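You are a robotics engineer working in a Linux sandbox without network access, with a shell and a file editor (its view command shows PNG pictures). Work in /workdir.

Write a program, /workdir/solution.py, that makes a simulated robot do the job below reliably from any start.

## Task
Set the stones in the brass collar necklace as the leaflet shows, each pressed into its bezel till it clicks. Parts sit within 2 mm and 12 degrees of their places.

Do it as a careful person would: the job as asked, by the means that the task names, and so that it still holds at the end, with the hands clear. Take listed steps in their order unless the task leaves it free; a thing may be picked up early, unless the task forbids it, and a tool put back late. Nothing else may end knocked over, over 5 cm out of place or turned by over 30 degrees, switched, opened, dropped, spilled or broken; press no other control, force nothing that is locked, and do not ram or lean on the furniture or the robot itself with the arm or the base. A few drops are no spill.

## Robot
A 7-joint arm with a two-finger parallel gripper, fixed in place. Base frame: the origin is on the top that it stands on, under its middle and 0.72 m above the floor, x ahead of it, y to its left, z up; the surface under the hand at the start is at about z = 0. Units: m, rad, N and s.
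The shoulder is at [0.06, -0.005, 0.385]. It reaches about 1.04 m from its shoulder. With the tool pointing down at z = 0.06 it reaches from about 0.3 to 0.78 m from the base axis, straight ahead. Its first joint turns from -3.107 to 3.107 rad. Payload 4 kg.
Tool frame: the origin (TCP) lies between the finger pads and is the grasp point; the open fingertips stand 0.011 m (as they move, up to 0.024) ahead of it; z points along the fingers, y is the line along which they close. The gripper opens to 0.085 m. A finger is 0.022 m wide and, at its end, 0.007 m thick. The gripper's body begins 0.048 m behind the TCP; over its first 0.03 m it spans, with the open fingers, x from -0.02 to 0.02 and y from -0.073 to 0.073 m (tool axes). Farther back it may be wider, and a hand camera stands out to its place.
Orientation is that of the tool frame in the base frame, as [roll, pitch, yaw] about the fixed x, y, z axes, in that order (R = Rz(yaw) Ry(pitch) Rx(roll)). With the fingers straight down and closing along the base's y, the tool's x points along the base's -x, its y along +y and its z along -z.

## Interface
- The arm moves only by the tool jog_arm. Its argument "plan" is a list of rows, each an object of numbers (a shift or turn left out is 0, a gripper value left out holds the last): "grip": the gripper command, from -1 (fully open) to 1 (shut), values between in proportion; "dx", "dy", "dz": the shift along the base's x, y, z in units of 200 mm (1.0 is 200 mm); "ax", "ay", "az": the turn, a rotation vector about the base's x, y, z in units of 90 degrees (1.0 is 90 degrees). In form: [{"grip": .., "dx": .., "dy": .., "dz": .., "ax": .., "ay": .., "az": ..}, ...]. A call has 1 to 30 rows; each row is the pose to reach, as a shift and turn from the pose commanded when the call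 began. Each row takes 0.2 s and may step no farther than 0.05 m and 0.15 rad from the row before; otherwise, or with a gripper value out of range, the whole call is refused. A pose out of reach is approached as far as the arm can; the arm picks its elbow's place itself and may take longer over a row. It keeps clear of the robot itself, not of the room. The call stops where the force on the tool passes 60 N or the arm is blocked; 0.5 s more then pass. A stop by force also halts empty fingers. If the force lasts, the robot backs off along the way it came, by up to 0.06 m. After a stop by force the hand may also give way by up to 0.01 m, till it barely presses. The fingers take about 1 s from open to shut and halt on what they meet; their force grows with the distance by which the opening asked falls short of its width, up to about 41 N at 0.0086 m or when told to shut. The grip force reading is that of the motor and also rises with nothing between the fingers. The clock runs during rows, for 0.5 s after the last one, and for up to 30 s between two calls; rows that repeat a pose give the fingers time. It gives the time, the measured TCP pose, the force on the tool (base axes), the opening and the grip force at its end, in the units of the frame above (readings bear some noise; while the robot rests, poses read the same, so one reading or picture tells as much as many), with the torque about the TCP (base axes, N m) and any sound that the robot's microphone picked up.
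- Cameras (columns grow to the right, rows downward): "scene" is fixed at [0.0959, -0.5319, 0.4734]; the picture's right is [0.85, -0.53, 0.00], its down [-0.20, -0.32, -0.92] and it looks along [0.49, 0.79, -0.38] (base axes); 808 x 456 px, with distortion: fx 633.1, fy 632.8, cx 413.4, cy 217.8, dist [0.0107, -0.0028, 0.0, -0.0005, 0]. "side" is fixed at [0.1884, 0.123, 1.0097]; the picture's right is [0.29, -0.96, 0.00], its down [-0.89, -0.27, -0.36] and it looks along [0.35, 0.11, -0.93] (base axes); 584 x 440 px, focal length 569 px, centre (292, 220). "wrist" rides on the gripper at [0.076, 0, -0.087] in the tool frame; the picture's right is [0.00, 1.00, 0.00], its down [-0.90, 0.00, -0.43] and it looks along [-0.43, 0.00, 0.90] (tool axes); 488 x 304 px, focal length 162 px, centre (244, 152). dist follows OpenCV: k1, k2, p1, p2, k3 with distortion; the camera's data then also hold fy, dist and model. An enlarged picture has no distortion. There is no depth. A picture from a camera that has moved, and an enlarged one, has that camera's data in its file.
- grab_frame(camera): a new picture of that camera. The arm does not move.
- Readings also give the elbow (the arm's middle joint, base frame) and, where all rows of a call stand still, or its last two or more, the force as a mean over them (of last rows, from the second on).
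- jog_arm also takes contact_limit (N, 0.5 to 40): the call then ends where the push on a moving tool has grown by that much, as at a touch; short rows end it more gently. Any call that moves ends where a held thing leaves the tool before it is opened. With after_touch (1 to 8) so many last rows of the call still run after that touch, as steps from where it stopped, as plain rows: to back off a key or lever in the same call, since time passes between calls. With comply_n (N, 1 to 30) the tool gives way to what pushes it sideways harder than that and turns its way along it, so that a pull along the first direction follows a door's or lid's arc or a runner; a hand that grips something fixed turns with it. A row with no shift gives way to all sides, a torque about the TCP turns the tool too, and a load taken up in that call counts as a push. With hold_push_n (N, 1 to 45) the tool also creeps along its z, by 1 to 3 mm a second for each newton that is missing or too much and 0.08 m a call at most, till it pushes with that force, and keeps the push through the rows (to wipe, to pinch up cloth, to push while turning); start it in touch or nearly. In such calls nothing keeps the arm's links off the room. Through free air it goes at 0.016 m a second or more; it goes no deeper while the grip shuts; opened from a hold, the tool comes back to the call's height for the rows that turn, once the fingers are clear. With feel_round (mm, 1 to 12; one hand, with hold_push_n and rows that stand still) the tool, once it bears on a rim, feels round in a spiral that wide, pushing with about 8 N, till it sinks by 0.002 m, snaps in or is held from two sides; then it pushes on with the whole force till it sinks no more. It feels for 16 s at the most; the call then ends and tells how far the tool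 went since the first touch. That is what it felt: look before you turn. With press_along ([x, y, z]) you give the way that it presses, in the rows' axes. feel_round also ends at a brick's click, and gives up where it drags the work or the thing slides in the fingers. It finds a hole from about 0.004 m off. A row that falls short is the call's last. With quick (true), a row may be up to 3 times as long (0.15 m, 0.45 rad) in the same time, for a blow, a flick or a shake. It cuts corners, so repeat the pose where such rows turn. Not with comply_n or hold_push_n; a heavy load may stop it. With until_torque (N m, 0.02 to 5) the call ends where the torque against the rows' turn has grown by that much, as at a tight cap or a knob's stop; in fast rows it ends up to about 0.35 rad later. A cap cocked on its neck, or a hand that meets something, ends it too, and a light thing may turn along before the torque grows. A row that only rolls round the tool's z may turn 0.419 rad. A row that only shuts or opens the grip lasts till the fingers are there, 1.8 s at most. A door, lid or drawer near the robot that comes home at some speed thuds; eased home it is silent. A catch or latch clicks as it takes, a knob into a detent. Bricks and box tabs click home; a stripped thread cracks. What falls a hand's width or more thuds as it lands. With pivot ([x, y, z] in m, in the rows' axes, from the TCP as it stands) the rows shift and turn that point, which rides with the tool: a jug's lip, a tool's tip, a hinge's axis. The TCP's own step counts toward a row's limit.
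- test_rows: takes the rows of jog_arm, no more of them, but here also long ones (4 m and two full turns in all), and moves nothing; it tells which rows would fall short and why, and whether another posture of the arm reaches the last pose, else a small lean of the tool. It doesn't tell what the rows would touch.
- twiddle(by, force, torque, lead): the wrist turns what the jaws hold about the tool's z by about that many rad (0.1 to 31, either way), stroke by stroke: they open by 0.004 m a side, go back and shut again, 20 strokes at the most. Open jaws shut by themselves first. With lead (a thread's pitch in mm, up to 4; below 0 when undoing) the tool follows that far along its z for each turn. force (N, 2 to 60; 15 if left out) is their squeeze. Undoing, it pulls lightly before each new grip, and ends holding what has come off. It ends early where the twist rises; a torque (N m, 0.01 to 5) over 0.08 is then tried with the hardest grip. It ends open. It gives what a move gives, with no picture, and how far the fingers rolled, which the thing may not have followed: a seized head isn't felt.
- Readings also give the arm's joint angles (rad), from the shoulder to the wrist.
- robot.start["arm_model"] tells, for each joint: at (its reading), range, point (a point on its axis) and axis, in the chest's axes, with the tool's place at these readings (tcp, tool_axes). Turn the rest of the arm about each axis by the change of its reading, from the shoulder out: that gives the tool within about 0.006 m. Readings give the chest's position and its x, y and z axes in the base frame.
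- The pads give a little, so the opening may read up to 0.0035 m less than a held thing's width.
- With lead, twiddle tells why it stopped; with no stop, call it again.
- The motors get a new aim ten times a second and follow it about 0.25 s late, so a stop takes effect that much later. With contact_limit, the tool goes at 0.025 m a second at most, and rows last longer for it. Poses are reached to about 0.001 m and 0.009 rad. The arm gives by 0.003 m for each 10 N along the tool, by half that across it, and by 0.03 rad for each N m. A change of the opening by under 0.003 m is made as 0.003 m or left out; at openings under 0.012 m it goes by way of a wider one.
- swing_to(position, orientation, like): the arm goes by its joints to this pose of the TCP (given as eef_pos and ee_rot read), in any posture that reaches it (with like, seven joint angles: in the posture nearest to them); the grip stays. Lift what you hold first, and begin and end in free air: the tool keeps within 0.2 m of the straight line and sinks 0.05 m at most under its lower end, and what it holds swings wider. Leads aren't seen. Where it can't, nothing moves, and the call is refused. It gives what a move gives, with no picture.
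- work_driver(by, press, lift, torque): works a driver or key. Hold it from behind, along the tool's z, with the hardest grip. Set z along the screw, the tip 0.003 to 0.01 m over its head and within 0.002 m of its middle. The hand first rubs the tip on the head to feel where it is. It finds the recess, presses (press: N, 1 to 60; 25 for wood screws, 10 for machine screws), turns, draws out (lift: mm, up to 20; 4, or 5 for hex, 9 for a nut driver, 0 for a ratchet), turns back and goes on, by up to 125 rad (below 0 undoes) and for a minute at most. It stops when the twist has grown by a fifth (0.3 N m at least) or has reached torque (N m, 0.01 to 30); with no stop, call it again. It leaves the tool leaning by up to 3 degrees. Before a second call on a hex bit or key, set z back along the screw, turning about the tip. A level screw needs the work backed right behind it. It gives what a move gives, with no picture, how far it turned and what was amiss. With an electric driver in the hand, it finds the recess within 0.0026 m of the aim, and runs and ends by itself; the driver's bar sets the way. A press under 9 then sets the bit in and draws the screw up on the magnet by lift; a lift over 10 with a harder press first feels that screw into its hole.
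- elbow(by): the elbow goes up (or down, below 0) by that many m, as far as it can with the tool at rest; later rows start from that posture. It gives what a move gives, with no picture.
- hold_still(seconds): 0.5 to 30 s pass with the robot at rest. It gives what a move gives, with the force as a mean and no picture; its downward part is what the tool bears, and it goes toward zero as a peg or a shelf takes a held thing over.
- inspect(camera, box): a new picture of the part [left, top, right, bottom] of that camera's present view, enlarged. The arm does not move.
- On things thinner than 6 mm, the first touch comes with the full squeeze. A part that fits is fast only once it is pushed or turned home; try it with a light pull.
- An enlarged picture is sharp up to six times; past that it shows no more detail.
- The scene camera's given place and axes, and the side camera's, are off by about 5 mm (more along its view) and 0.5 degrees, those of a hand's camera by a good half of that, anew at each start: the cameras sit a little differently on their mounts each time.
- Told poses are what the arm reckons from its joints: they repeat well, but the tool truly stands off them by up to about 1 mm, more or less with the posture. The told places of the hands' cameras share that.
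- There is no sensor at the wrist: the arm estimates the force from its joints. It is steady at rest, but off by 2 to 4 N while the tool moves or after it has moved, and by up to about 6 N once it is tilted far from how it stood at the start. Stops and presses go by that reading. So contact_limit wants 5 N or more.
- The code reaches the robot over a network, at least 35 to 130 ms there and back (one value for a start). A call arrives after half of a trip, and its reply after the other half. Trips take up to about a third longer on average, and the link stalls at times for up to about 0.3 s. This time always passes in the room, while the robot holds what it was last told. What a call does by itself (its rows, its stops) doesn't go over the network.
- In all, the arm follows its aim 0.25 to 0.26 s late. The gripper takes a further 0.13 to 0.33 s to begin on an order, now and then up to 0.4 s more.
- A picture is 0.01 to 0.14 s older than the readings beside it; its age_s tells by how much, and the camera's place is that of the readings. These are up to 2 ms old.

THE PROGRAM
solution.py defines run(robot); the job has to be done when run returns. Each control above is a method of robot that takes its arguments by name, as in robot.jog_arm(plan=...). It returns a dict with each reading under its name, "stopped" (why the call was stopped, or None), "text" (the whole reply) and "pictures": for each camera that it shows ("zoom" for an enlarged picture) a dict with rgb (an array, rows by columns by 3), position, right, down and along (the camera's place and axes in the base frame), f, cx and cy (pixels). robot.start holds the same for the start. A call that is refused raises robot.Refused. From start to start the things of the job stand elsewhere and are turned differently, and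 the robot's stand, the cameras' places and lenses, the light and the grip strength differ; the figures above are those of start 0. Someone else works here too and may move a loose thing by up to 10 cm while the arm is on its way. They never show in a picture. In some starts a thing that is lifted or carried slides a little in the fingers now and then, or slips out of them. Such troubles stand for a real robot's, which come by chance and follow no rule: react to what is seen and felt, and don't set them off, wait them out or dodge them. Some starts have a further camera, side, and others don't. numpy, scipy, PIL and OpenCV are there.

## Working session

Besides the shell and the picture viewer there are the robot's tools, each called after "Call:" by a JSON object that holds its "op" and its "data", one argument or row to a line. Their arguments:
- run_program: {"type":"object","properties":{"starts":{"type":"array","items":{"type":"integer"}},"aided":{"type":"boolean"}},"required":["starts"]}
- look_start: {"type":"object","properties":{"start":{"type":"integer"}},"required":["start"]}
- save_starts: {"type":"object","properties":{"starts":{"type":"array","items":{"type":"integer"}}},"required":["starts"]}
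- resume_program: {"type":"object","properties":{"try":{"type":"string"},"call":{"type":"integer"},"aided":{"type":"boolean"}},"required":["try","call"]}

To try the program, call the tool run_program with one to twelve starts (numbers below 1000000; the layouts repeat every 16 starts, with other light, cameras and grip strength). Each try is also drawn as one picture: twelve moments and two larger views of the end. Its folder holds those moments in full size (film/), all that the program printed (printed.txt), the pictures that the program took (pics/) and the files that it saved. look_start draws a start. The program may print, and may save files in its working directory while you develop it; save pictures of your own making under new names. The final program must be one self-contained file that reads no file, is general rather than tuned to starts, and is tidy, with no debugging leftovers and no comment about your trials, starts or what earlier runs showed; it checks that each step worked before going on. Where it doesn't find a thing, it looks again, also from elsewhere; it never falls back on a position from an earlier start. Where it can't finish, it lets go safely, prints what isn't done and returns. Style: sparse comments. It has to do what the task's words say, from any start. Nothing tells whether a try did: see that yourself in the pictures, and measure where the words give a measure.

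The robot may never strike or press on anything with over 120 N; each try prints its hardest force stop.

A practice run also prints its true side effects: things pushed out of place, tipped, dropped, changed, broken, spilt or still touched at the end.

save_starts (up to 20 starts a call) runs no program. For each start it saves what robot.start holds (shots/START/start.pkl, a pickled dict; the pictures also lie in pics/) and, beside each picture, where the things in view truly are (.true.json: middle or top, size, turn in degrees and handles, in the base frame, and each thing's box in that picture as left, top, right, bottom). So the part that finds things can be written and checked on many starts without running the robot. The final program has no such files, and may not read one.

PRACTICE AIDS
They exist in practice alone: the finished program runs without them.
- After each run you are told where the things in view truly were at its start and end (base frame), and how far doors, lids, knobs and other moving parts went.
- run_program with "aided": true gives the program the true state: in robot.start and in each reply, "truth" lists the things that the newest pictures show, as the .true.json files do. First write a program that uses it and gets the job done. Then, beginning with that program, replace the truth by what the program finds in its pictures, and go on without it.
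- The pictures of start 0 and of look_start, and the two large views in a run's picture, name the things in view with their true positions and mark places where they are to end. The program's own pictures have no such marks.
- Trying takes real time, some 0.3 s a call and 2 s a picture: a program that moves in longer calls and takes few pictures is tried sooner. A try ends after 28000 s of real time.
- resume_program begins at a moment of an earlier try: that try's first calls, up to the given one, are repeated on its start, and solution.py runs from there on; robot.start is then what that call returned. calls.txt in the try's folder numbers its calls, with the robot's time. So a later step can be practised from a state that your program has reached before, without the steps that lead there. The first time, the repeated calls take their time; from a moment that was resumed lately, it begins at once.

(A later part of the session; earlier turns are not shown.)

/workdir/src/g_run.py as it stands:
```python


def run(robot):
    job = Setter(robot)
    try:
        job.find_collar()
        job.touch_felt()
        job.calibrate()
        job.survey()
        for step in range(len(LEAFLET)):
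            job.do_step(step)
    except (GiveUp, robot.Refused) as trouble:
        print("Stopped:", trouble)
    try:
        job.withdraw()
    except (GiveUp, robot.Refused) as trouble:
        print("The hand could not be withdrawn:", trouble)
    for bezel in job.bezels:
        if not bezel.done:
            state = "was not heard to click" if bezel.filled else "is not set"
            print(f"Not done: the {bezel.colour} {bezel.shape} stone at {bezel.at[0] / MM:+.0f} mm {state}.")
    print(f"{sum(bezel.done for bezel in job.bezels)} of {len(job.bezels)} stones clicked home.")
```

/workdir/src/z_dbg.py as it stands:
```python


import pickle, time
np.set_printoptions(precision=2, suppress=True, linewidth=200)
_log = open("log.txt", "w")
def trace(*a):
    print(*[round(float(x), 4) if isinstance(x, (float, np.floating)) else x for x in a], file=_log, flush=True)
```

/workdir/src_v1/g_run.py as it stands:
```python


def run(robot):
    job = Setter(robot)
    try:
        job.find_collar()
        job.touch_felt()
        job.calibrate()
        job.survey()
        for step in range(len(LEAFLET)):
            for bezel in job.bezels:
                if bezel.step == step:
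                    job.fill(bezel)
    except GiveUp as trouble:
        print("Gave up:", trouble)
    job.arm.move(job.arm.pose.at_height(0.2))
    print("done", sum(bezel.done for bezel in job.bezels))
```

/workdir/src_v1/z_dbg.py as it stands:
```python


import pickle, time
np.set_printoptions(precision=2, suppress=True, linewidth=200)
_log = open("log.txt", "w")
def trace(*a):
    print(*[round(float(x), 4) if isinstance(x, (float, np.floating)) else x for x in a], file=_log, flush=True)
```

View /workdir/tmp/g.png

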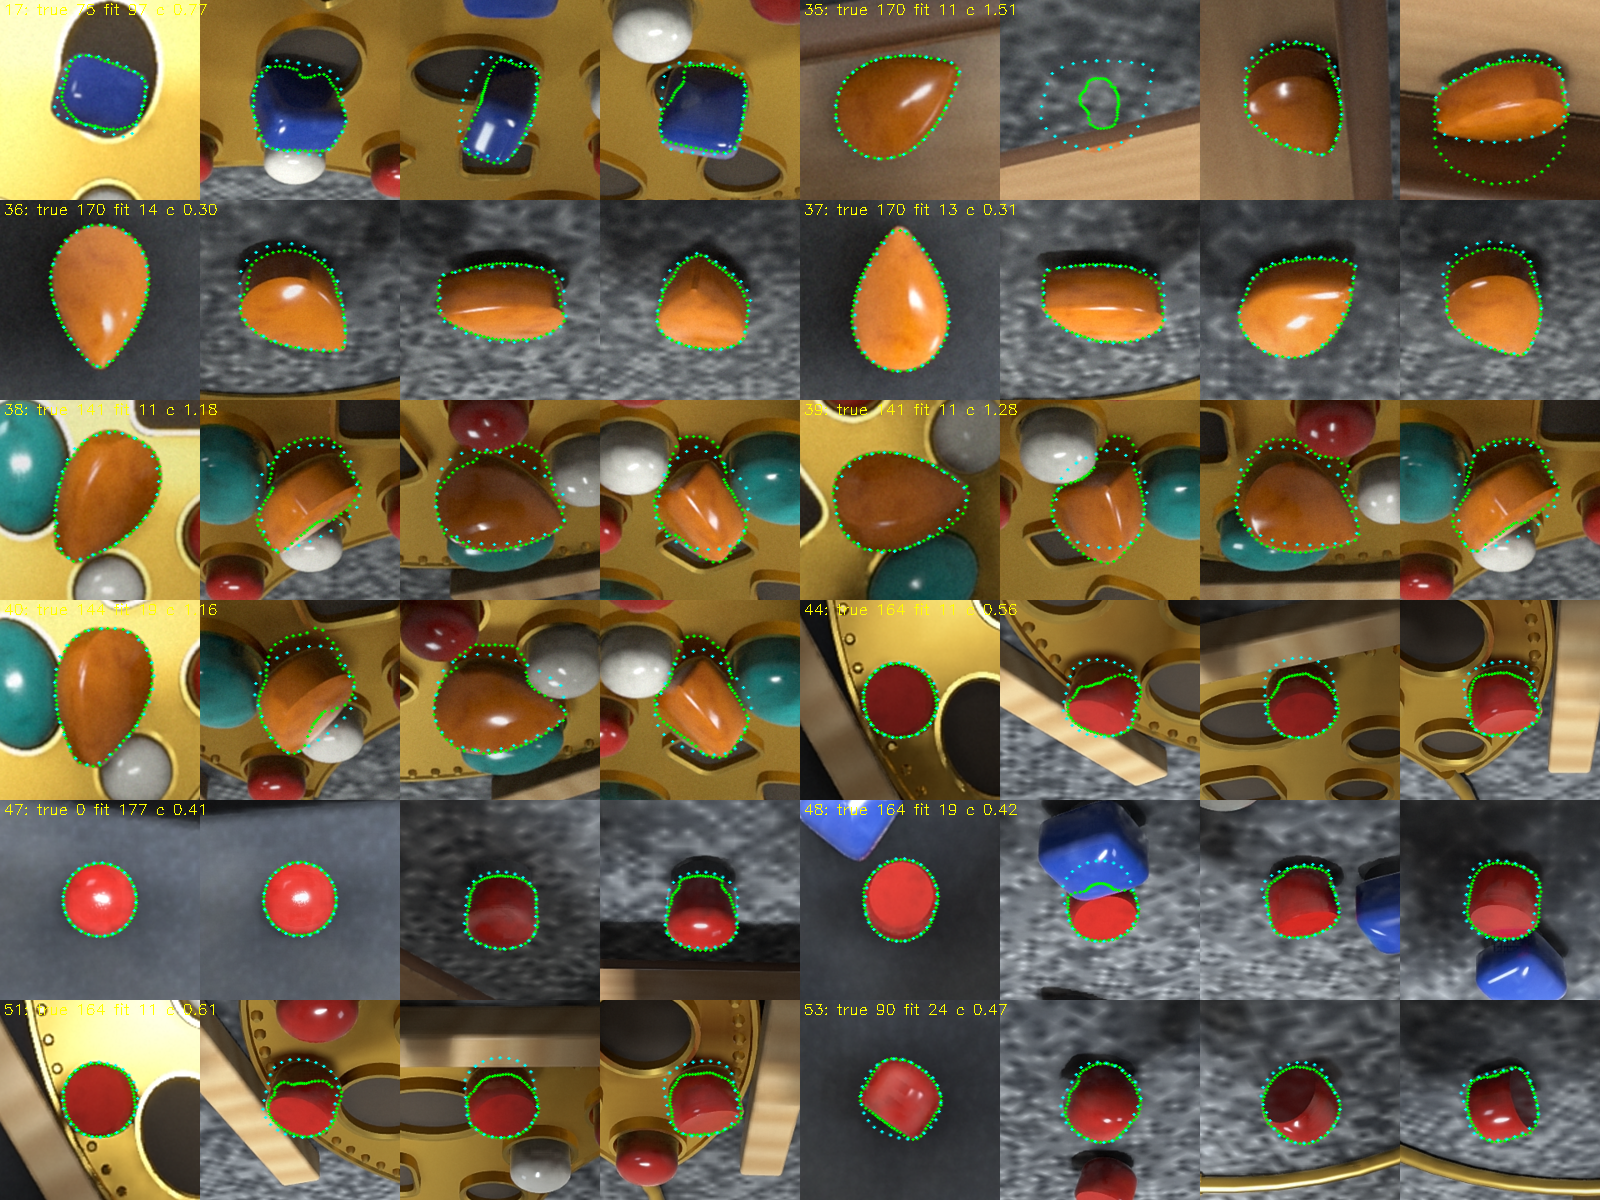

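```bash
cd /workdir; ls; ls src tmp runs | head -120; wc -l src/*.py; cat build.sh
```

```text
__pycache__
build.sh
dev0.py
pics
runs
shots
solution.py
src
src_v1
start0
tmp
runs:
002_start10
003_start9
004_start4
005_start4
006_start4
007_start4
008_start4
009_start4
010_start2
010_start8
011_start2
012_start2
013_start4
014_start4
015_start4
016_start1
016_start2
016_start3
016_start5
016_start6
016_start8
017_start3
018_start5
019_start4
020_start4
021_start4
022_start11
022_start2
022_start3
022_start5
022_start7
022_start8
023_start12
023_start13
023_start14
023_start15
023_start2
023_start8
024_start2
025_start3
026_start2
026_start3
026_start4
026_start5

src:
a_model.py
b_vision.py
c_arm.py
d_room.py
e_job.py
f_set.py
g_run.py
x1.py
x2.py
x3.py
x4.py
x5.py
x6.py
x7.py
z_dbg.py

tmp:
a.png
b.png
c.png
digest.py
e1.py
e2.py
e3.py
e4.py
e5.py
ed.py
ev.py
ex.py
feas.py
fits.pkl
g.png
g1.png
grid.py
hand.py
l.txt
lean.py
lean2.py
lib.py
m_scene.png
m_side.png
m_wrist.png
model.py
model2.py
model3.py
mont.py
p1.py
p2.py
p3.py
p4.py
p5.py
p6.py
p7.py
pics.py
plate.py
pr.py
prof.py
story.py
t.py
t1.py
t2.py
t3.py
t4.py
t5.py
t6.py
tr.py
  176 src/a_model.py
  351 src/b_vision.py
  248 src/c_arm.py
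  131 src/d_room.py
  322 src/e_job.py
  431 src/f_set.py
   22 src/g_run.py
   23 src/x1.py
   30 src/x2.py
   12 src/x3.py
   34 src/x4.py
   71 src/x5.py
   27 src/x6.py
   61 src/x7.py
    7 src/z_dbg.py
 1946 total
#!/bin/bash
cd /workdir; cat src/[a-f]_*.py src/z_dbg.py ${1:-src/g_run.py} > solution.py
```

```bash
cd /workdir; cat src/a_model.py src/b_vision.py
```

```text
"""Sets the stones in the brass collar, in the order of the leaflet's steps."""
from dataclasses import dataclass, field, replace
from functools import lru_cache
from itertools import product

import cv2
import numpy as np
from scipy import ndimage
from scipy.optimize import least_squares
from scipy.spatial.transform import Rotation

MM = 1e-3
UP = np.array([0.0, 0.0, 1.0])

SHAPE = {"red": "round", "white": "round", "teal": "oval", "blue": "square",
         "orange": "drop", "green": "drop"}
SYMMETRY = {"round": 0, "oval": 2, "square": 4, "drop": 1}
# Hue in degrees, its spread, and the least saturation.
HUES = {"red": (-3, 13, 0.25), "orange": (25, 8, 0.42), "green": (113, 28, 0.2),
        "teal": (175, 18, 0.22), "blue": (230, 15, 0.3)}

# The leaflet's steps: colour and bezel middle in mm. The collar's y points to the clasp.
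LEAFLET = [
    [("red", -66.2, 4.2), ("white", -48.1, -13.9), ("red", -25.3, -25.5), ("white", 0.0, -29.5),
     ("red", 25.3, -25.5), ("white", 48.1, -13.9), ("red", 66.2, 4.2)],
    [("teal", -65.7, -38.1), ("blue", -34.5, -53.9), ("teal", 0.0, -59.5),
     ("blue", 34.5, -53.9), ("teal", 65.7, -38.1)],
    [("orange", -35.0, -88.0), ("green", 0.0, -92.2), ("orange", 35.0, -88.0)],
]
PLATE_CIRCLE = (-29.5 * MM, 87.5 * MM)
NECK_CIRCLE = (52.0 * MM, 68.0 * MM)
TRAY_HALF = np.array([0.293, 0.143])
# The jig's stops: ranges of x and y.
STOPS = [((-0.098, -0.0875), (-0.06, 0.013)), ((0.0875, 0.098), (-0.06, 0.013)),
         ((-0.022, 0.022), (-0.128, -0.117)), ((-0.022, 0.022), (0.117, 0.128))]

# Heights over the felt.
SEAT, LIP, BEZEL_FLOOR, RIM, POST, STOP = np.array([0.8, 2.4, 2.8, 4.1, 3.8, 8.0]) * MM
TRAY_HEIGHT, FELT_GIVE = 24.2 * MM, 0.8 * MM
STONE_WAIST, STONE_SIDE, STONE_HEIGHT = 2.7 * MM, 8 * MM, 12 * MM
BEZEL_PLAY = 0.5 * MM

# Fingertips ahead of the TCP, when shut and when a stone's width apart.
TIP_SHUT, TIP = 24.4 * MM, 24.7 * MM
CAMERA_IN_TOOL = np.array([0.076, 0.0, -0.087])
MAX_OPENING = 0.085
PAD_HALF, FINGER_END = 11 * MM, 7 * MM
# The fingertips stay this far over a stone's foot, so that they clear the bezel's rim.
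BITE = 3.5 * MM
PITCH_RANGE = (-0.75, 0.97)


class GiveUp(Exception):
    pass


def wrap(angle):
    return (angle + np.pi) % (2 * np.pi) - np.pi


def direction(angle):
    return np.array([np.cos(angle), np.sin(angle), 0.0])


def ring(centre, radius, count=8):
    return centre + radius * np.array([direction(a) for a in np.arange(count) * 2 * np.pi / count])


def rot_z(angle):
    return Rotation.from_rotvec(angle * UP).as_matrix()


def place(pose, points):
    """Points of a thing at pose (x, y, z, yaw), or at each of many poses, in the base frame."""
    pose = np.asarray(pose)[..., None, :]
    c, s = np.cos(pose[..., 3]), np.sin(pose[..., 3])
    x, y, z = np.atleast_2d(points).T
    return np.stack([c * x - s * y, s * x + c * y, z + 0 * c], -1) + pose[..., :3]


def local(pose, points):
    return (np.asarray(points) - pose[:3]) @ rot_z(pose[3])


@lru_cache(None)
def outline(shape, count=48):
    """A stone's girdle and its outward normals."""
    t = (np.arange(count) + 0.5) * 2 * np.pi / count
    c, s = np.cos(t), np.sin(t)
    if shape == "round":
        x, y = 7 * c, 7 * s
    elif shape == "oval":
        x, y = 9 * c, 12 * s
    elif shape == "square":
        x, y = 8 * np.array([c, s]) / (abs(c) ** 5 + abs(s) ** 5) ** 0.2
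    else:
        u = 1 - abs(t - np.pi / 2) / (np.pi / 2)
        x = np.where(s > 0, 9 * np.sign(c) * (1 - u * u), 9 * c)
        y = np.where(s > 0, 17.3 * u, 9 * s) - 4
    points = np.c_[x, y, 0 * x] * MM
    normals = np.cross(np.roll(points, -1, 0) - np.roll(points, 1, 0), UP)
    return points, normals / np.linalg.norm(normals, axis=1)[:, None]


@lru_cache(None)
def body(shape):
    """Points on a stone's surface, from the middle of its foot."""
    girdle, normals = outline(shape)
    rings = [girdle - normals * 0.4 * MM, girdle + UP * 0.6 * MM]
    for a in np.radians([0, 15, 30, 45, 60, 75]):
        rings.append(girdle * np.cos(a) + UP * (STONE_SIDE + (STONE_HEIGHT - STONE_SIDE) * np.sin(a)))
    return np.vstack(rings)


@dataclass(eq=False)
class Bezel:
    colour: str
    at: np.ndarray
    step: int
    filled: bool = False
    done: bool = False

    @property
    def shape(self):
        return SHAPE[self.colour]

    def pose(self, collar):
        return np.r_[place(collar, self.at)[0], collar[3]]


@dataclass(eq=False)
class Stone:
    """A loose stone; its pose is under its middle, level with its lowest point."""
    colour: str
    pose: np.ndarray
    strength: float = 1.0
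    upright: bool = False
    lean: np.ndarray = field(default_factory=lambda: np.eye(3))

    @property
    def shape(self):
        return SHAPE[self.colour]

    @property
    def axis(self):
        return rot_z(self.pose[3]) @ self.lean[:, 2]

    @property
    def middle(self):
        return self.pose[:3] + UP * STONE_HEIGHT / 2

    def leaned(self, points=None):
        """Points of the upright stone, or its whole body, as it leans, from its pose."""
        whole = body(self.shape) @ self.lean.T
        origin = np.r_[self.lean[:2, 2] * STONE_HEIGHT / 2, whole[:, 2].min()]
        return (whole if points is None else points @ self.lean.T) - origin


@dataclass
class Load:
    """A held stone: its foot in the tool frame, its yaw from the heading, and the pitch to put it down at."""
    colour: str
    foot: np.ndarray
    yaw: float
    pitch: float
    upright: bool
    true: bool

    @property
    def shape(self):
        return SHAPE[self.colour]


def make_bezels():
    return [Bezel(colour, np.array([x, y, 0.0]) * MM, step)
            for step, row in enumerate(LEAFLET) for colour, x, y in row]


def sample(image, uv, outside=0):
    flat = (uv - 0.5).astype(np.float32).reshape(-1, uv.shape[-2], 2)
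    values = cv2.remap(image, flat, None, cv2.INTER_LINEAR, borderValue=(outside,) * 4)
    return values.reshape(uv.shape[:-1] + image.shape[2:])


def ramp(value, low, high):
    return np.clip((value - low) / (high - low), 0, 1).astype(np.float32)


class View:
    """A picture and its camera; mount corrects the told pose (shift and turn, camera axes)."""

    def __init__(self, picture, mount=np.zeros(6)):
        self.picture = picture
        self.rgb = np.asarray(picture["rgb"], np.float32)
        self.size = np.array(self.rgb.shape[1::-1])
        self.f = picture["f"]
        self.centre = np.array([picture["cx"], picture["cy"]])
        self.told = Rotation.from_matrix(np.array([picture[k] for k in ("right", "down", "along")]).T)
        self.remount(mount)

    def remount(self, mount):
        self.p = np.asarray(self.picture["position"]) + self.told.apply(mount[:3])
        self.R = (self.told * Rotation.from_rotvec(mount[3:])).as_matrix()
        return self

    def project(self, points):
        q = (points - self.p) @ self.R
        uv = self.centre + self.f * q[..., :2] / np.maximum(q[..., 2:], 1e-3)
        return np.clip(uv, -1e4, 1e4)

    def sees(self, points, margin=2):
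        uv = self.project(points)
        return np.all((uv > margin) & (uv < self.size - margin), -1)

    def scale(self, point):
        """Pixels per metre at that point."""
        return self.f / ((point - self.p) @ self.R[:, 2])

    def on_level(self, uv, z):
        ray = self.R @ np.r_[(uv - self.centre) / self.f, 1]
        return self.p + ray * (z - self.p[2]) / ray[2]

    def slopes(self, channels, sigma):
        """Gradient images, scaled so that a step of height one gives one."""
        sigma = max(sigma, 0.8)
        smooth = cv2.GaussianBlur(channels, (0, 0), sigma) * np.float32(2.5 * sigma)
        return np.gradient(smooth, axis=1), np.gradient(smooth, axis=0)


class Plan:
    """A level rectangle in a frame's axes, onto which pictures are rectified."""

    def __init__(self, frame, x_range, y_range, cell):
        self.frame, self.cell, self.corner = frame, cell, np.array([x_range[0], y_range[0]])
        self.x, self.y = np.meshgrid(np.arange(*x_range, cell), np.arange(*y_range, cell))
        flat = np.c_[self.x.ravel(), self.y.ravel(), np.zeros(self.x.size)]
        self.points = place(frame, flat).reshape(self.x.shape + (3,))

    def draw(self, view, image):
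        return sample(image, view.project(self.points))


def brass_mask(rgb):
    r, b = rgb[..., 0], rgb[..., 2]
    return np.maximum(ramp((r - b) / (r + b + 20), 0.22, 0.42), ramp(r, 170, 230))


def climb(score, start, span, counts=7, rounds=3):
    """Maximises score(poses) on a grid about start that shrinks from round to round."""
    best, span = np.array(start, float), np.array(span, float)
    axes = [np.linspace(-1, 1, n) if s else [0.0] for s, n in np.broadcast(span, counts)]
    grid = np.array(list(product(*axes)))
    for _ in range(rounds):
        poses = best + grid * span
        values = score(poses)
        best = poses[values.argmax()]
        span = span * 2.4 / (np.asarray(counts) - 1)
    return best, float(values.max())


def collar_template(plan, bezels, yaw):
    x, y, _ = local(np.r_[0, 0, 0, yaw], plan.points).transpose(2, 0, 1)
    y = y + PLATE_CIRCLE[0]
    from_neck, from_middle = np.hypot(x, y - NECK_CIRCLE[0]), np.hypot(x, y - PLATE_CIRCLE[0])
    image = ((from_middle < PLATE_CIRCLE[1]) & (from_neck > NECK_CIRCLE[1])).astype(np.float32)
    for bezel in bezels:
        hole = place([0, 0, 0, yaw], outline(bezel.shape)[0] + bezel.at - [0, PLATE_CIRCLE[0], 0])
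        corners = np.round((hole[:, :2] - plan.corner) / plan.cell * 16).astype(np.int32)
        cv2.fillConvexPoly(image, corners, 0.4 if bezel.filled else 0.0, shift=4)
    return cv2.GaussianBlur(image, (0, 0), 0.8)


def match_collar(view, bezels, felt, centre, reach, cell, yaws):
    """The collar's pose, to a cell or so, and its correlation with the picture."""
    half = 0.096
    span = (-reach - half, reach + half)
    plan = Plan(np.r_[centre[:2], felt + BEZEL_FLOOR, 0], span, span, cell)
    patch = Plan(np.zeros(4), (-half, half), (-half, half), cell)
    shine = np.sqrt(np.maximum(view.rgb @ np.float32([1, 0.5, -0.7]), 0))
    blur = max(0.3, 0.4 * cell * view.scale(plan.frame[:3]))
    image = plan.draw(view, cv2.GaussianBlur(shine, (0, 0), min(blur, 4)))
    image[~view.sees(plan.points)] = 7
    image += np.indices(image.shape).sum(0) % 2 * np.float32(0.5)
    best = (None, -1.0)
    for yaw in yaws:
        fit = cv2.matchTemplate(image, collar_template(patch, bezels, yaw), cv2.TM_CCOEFF_NORMED)
        _, value, _, spot = cv2.minMaxLoc(fit)
        if value > best[1]:
            middle = centre[:2] + np.array(spot) * cell - reach
            origin = place(np.r_[middle, felt, yaw], [0, -PLATE_CIRCLE[0], 0])[0]
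            best = (np.r_[origin, yaw], value)
    return best


def fit_outline(view, slopes, rate, pose, points, span, counts=7):
    """Moves the pose till its outline lies on the picture's edges; span is (x, y, z, yaw, swelling)."""
    uv = view.project(place(pose, points))
    tangents = np.roll(uv, -1, 0) - np.roll(uv, 1, 0)
    normals = tangents[:, ::-1] * [1, -1] / (np.linalg.norm(tangents, axis=1)[:, None] + 1e-9)
    normals *= np.sign(np.sum(normals * (uv - uv.mean(0))))
    swell = normals * view.scale(pose[:3])

    def response(poses):
        at = view.project(place(poses[..., :4], points)) + swell * poses[..., 4, None, None]
        return rate(sum(sample(slope, at).reshape(at.shape[:-1] + (-1,)) * normals[:, [k]]
                        for k, slope in enumerate(slopes)))

    best, _ = climb(lambda poses: response(poses).mean(-1), np.r_[pose, 0], span, counts)
    return best[:4], response(best)


def rising(slope):
    return slope[..., 0]


def falling(slope):
    return -slope[..., 0]


def changing(slope):
    size = np.linalg.norm(slope, axis=-1)
    return size / (size + 0.3)


def find_bezels(view, collar, bezels, reach):
    """Where the dark floors of these bezels are seen: {bezel: pixel of its middle}."""
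    mask = brass_mask(view.rgb)
    scale = view.scale(place(collar, bezels[0].at)[0])
    coarse, fine = view.slopes(mask, scale * 0.9 * MM), view.slopes(mask, scale * 0.25 * MM)
    found = {}
    for bezel in bezels:
        girdle, normals = outline(bezel.shape)
        pose = bezel.pose(collar)
        # The floor is bounded by the rim's top on the near side and by the wall's foot beyond.
        near = ((local(pose, view.p) - girdle) * normals).sum(1) > 0
        edge = girdle + normals * BEZEL_PLAY + np.where(near, RIM, BEZEL_FLOOR)[:, None] * UP
        if view.sees(place(pose, edge)).all():
            pose, _ = fit_outline(view, coarse, rising, pose, edge, (reach, reach, 0, 0, 0), 11)
            pose, response = fit_outline(view, fine, rising, pose, edge, (0.8 * MM, 0.8 * MM, 0, 0, 1 * MM), 9)
            if np.mean(response > 0.2) > 0.8:
                found[bezel] = view.project(pose[:3] + UP * BEZEL_FLOOR)
    return found


def fit_collar(view, collar, found):
    """The collar's pose from the bezels found, and how many of them agree with it."""
    seen = np.array([view.on_level(uv, collar[2] + BEZEL_FLOOR)[:2] for uv in found.values()])
    model = np.array([bezel.at for bezel in found])

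    def misfit(xy_yaw):
        return place(np.insert(xy_yaw, 2, 0), model)[:, :2] - seen

    def residual(xy_yaw):
        return np.r_[misfit(xy_yaw).ravel() / (0.15 * MM), (xy_yaw[2] - collar[3]) / 0.01]

    best = least_squares(residual, collar[[0, 1, 3]], loss="soft_l1").x
    return np.insert(best, 2, collar[2]), int(np.sum(np.linalg.norm(misfit(best), axis=1) < 0.8 * MM))


def fit_mount(sightings, collar):
    """The wrist camera's mounting error and the collar's pose, from several views of the bezels."""
    def residual(v):
        pose = collar + np.insert(v[6:9], 2, 0) * MM
        parts = [v[:3] / 3, v[3:6] / 6, v[9:10] / 5, v[10:] / 0.2]
        for (view, found), sag in zip(sightings, v[10:].reshape(-1, 3)):
            points = place(pose, [bezel.at * (1 + v[9] * MM) + UP * BEZEL_FLOOR for bezel in found]) + sag * MM
            error = view.remount(v[:6] * MM).project(points) - np.array(list(found.values()))
            parts.append(error.ravel() / view.scale(points.mean(0)) / (0.2 * MM))
        return np.concatenate(parts)

    v = least_squares(residual, np.zeros(10 + 3 * len(sightings)), loss="soft_l1").x
    trace('  scale', v[9])  #dbg
    return v[:6] * MM, collar + np.insert(v[6:9], 2, 0) * MM


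def likeness(rgb, colour):
    """How much each pixel looks like a stone of that colour."""
    hue, saturation, value = cv2.split(cv2.cvtColor(cv2.GaussianBlur(rgb, (0, 0), 0.7), cv2.COLOR_RGB2HSV))
    if colour == "white":
        return ramp(saturation, 0.36, 0.22) * value / np.float32(170)
    middle, spread, least = HUES[colour]
    off = abs((hue - middle + 180) % 360 - 180)
    return ramp(off, spread + 5, spread) * ramp(saturation * value / (value + 12), least, least + 0.15)


def spot_stones(view, frame, reach, colours):
    """Patches of stone colour and size round a point: (colour, position, strength)."""
    cell = 1 * MM
    span = (-reach - 0.02, reach + 0.02)
    plan = Plan(frame, span, span, cell)
    seen = view.sees(plan.points) & (np.hypot(plan.x, plan.y) < reach)
    radius = np.hypot(*np.mgrid[-20:21, -20:21]) * cell
    spots = []
    for colour in colours:
        sizes = np.linalg.norm(outline(SHAPE[colour])[0], axis=1)
        image = plan.draw(view, likeness(view.rgb, colour))
        core, ring = (cv2.filter2D(image, -1, (part / part.sum()).astype(np.float32)) for part in
                      (radius < sizes.mean() - 0.5 * MM, abs(radius - sizes.max() - 5 * MM) < 2 * MM))
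        strength = (core - 1.3 * ring) / np.maximum(core, 0.7)
        peaks = seen & (strength > 0.3) & (core == ndimage.maximum_filter(core, 13))
        for at in sorted(zip(*np.nonzero(peaks)), key=lambda at: -strength[at]):
            if all(np.linalg.norm(plan.points[at] - p) > 0.012 for c, p, _ in spots if c == colour):
                spots.append((colour, plan.points[at], float(strength[at])))
    return spots


def silhouette(view, points, pose, count=56):
    """Evenly spaced points of a stone's body that lie on its outline in this view."""
    uv = view.project(place(pose, points)).astype(np.float32)
    loop = cv2.convexHull(uv, returnPoints=False).ravel()
    loop = np.r_[loop, loop[0]]
    length = np.r_[0, np.cumsum(np.linalg.norm(np.diff(uv[loop], axis=0), axis=1))]
    marks = np.arange(count) * length[-1] / count
    return np.array([np.interp(marks, length, points[loop, k]) for k in range(3)]).T


def rough_stone(view, colour, pose, reach):
    """A stone's pose from its colour patch, whichever way it is turned, and the patch's contrast."""
    shape = SHAPE[colour]
    slopes = view.slopes(likeness(view.rgb, colour), view.scale(pose[:3]) * 1 * MM)
    turns = np.arange(0, 2 * np.pi / SYMMETRY[shape] - 0.01, np.pi / 12) if SYMMETRY[shape] else [0.0]
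    fits = []
    for turn in turns:
        start = pose + [0, 0, 0, turn]
        span = (reach, reach, 0, 0.13 * (shape != "round"), 0)
        fits.append(fit_outline(view, slopes, falling, start, silhouette(view, body(shape), start), span, (9, 9, 3, 5, 3)))
    pose, response = max(fits, key=lambda fit: fit[1].mean())
    return pose, float(response.mean())


def tones(rgb):
    light = np.log(rgb + 25)
    return light - np.float32(0.5) * light.mean(-1, keepdims=True)


def fine_stone(view, stone, pose, reach=1 * MM):
    """A stone's pose from its edges, and the share of its outline that shows as an edge."""
    channels = tones(view.rgb)
    for sigma, span, turn in ((0.35 * MM, reach, 0.15), (0.2 * MM, 0.4 * MM, 0.04)):
        slopes = view.slopes(channels, view.scale(pose[:3]) * sigma)
        spans = (span, span, 0, turn * (stone.shape != "round"), 0.4 * MM)
        pose, response = fit_outline(view, slopes, changing, pose, silhouette(view, stone.leaned(), pose), spans, (9, 9, 3, 7, 5))
    return pose, float(np.mean(response > 0.25))


def triangulate(top, slant, level, doubt):
    """Where two lines of sight, each (camera, point), meet; a point of the second."""
    def on_level(sight, z):
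        camera, point = sight
        return camera + (point - camera) * (z - camera[2]) / (point[2] - camera[2])

    gap, higher = (on_level(top, z) - on_level(slant, z) for z in (level, level + 1 * MM))
    rate = (higher - gap) / MM
    point = on_level(slant, level - gap @ rate / (rate @ rate + (0.15 * MM / doubt) ** 2))
    return point, float(np.linalg.norm(point - on_level(top, point[2])))


def trace_outline(view, colour, middle, count=60):
    """The outline round a stone's middle: the smoothest loop along the strongest edges."""
    scale = view.scale(middle)
    radii = np.arange(3.5, 17, 0.15) * MM * scale
    spokes = ring(np.zeros(3), 1, count)[:, None, :2]
    uv = view.project(middle) + radii[:, None] * spokes
    alike = likeness(view.rgb, colour)

    def outward(image, sigma):
        return sum(sample(slope, uv).reshape(uv.shape[:2] + (-1,)) * spokes[..., [k]]
                   for k, slope in enumerate(view.slopes(image, sigma * scale)))

    gain = changing(outward(tones(view.rgb), 0.2 * MM)) + 0.7 * np.clip(falling(outward(alike, 0.4 * MM)), -1, 0.6)
    if colour != "white":
        gain += 0.03 * np.cumsum(sample(alike, uv) - 0.4, 1)
    steps = np.arange(len(radii))
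    bend = 0.006 * np.subtract.outer(steps, steps) ** 2
    # Three times round, of which the second is kept, so that the loop closes.
    total, origins = np.zeros(len(radii)), []
    for row in np.tile(gain, (3, 1)):
        origins.append((total - bend).argmax(1))
        total = (total - bend).max(1) + row
    loop = [total.argmax()]
    for origin in origins[:0:-1]:
        loop.append(origin[loop[-1]])
    return uv[np.arange(count), loop[::-1][count:2 * count]]


def tangent_planes(view, uv, middle, count=36):
    """Planes through the camera that touch an outline: outward normals, and distances from the middle."""
    sides = ring(np.zeros(3), 1, count)[:, :2]
    reach = ((uv - view.centre) / view.f @ sides.T).max(0)
    normals = np.c_[sides, -reach] @ view.R.T
    normals /= np.linalg.norm(normals, axis=1)[:, None]
    return normals, normals @ (view.p - middle)


def fit_lean(views, colour, middle, ground):
    """The misfit, axes and middle of a stone that lies anyhow, from its outlines in several views."""
    shape = SHAPE[colour]
    points = (body(shape) - UP * STONE_HEIGHT / 2).T
    planes = [tangent_planes(view, trace_outline(view, colour, middle), middle) for view in views]
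    normals, reach = (np.concatenate(part) for part in zip(*planes, ([-UP], [middle[2] - ground])))
    weight = np.r_[np.ones(len(reach) - 1), 10]
    # A stone's underside mirrors what it lies on, so the outline may fall short there.
    under = (normals[:, 2] < -0.2) & (weight == 1)

    def best_of(turns):
        gaps = reach - (np.float32(normals) @ np.float32(turns.as_matrix() @ points)).max(-1)
        trust = np.broadcast_to(weight, gaps.shape)
        for _ in range(5):
            weighted = normals.T * trust[:, None]
            shifts = np.linalg.solve(weighted @ normals, weighted @ gaps[..., None])[..., 0]
            errors = (gaps - shifts @ normals.T) / (0.35 * MM)
            sure = np.where((errors < 0) & under, 0.15, 1)
            trust = weight * sure / (1 + errors ** 2)
        costs = (sure * np.log1p(errors ** 2)) @ weight / weight.sum()
        return costs.min(), turns[int(costs.argmin())], middle + shifts[costs.argmin()]

    spins = np.arange(0, 360 / SYMMETRY[shape], 30) if SYMMETRY[shape] else [0]
    around = np.array(list(product((-1, 0, 1), repeat=3)))
    fits = []
    for tilt in range(0, 181, 30):
        fit = best_of(Rotation.from_euler("ZYZ", list(product(range(0, 360, 30), [tilt], spins)), degrees=True))
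        for step in (0.2, 0.15, 0.1, 0.05, 0.025):
            fit = best_of(Rotation.from_rotvec(around * step) * fit[1])
        fits.append(fit)
    trace("   leans", [(round(np.degrees(np.arccos(np.clip(f[1].as_matrix()[2, 2], -1, 1)))), round(float(f[0]), 2)) for f in fits])  #dbg
    cost, turn, middle = min(fits, key=lambda fit: fit[0])
    return cost, turn.as_matrix(), middle
```

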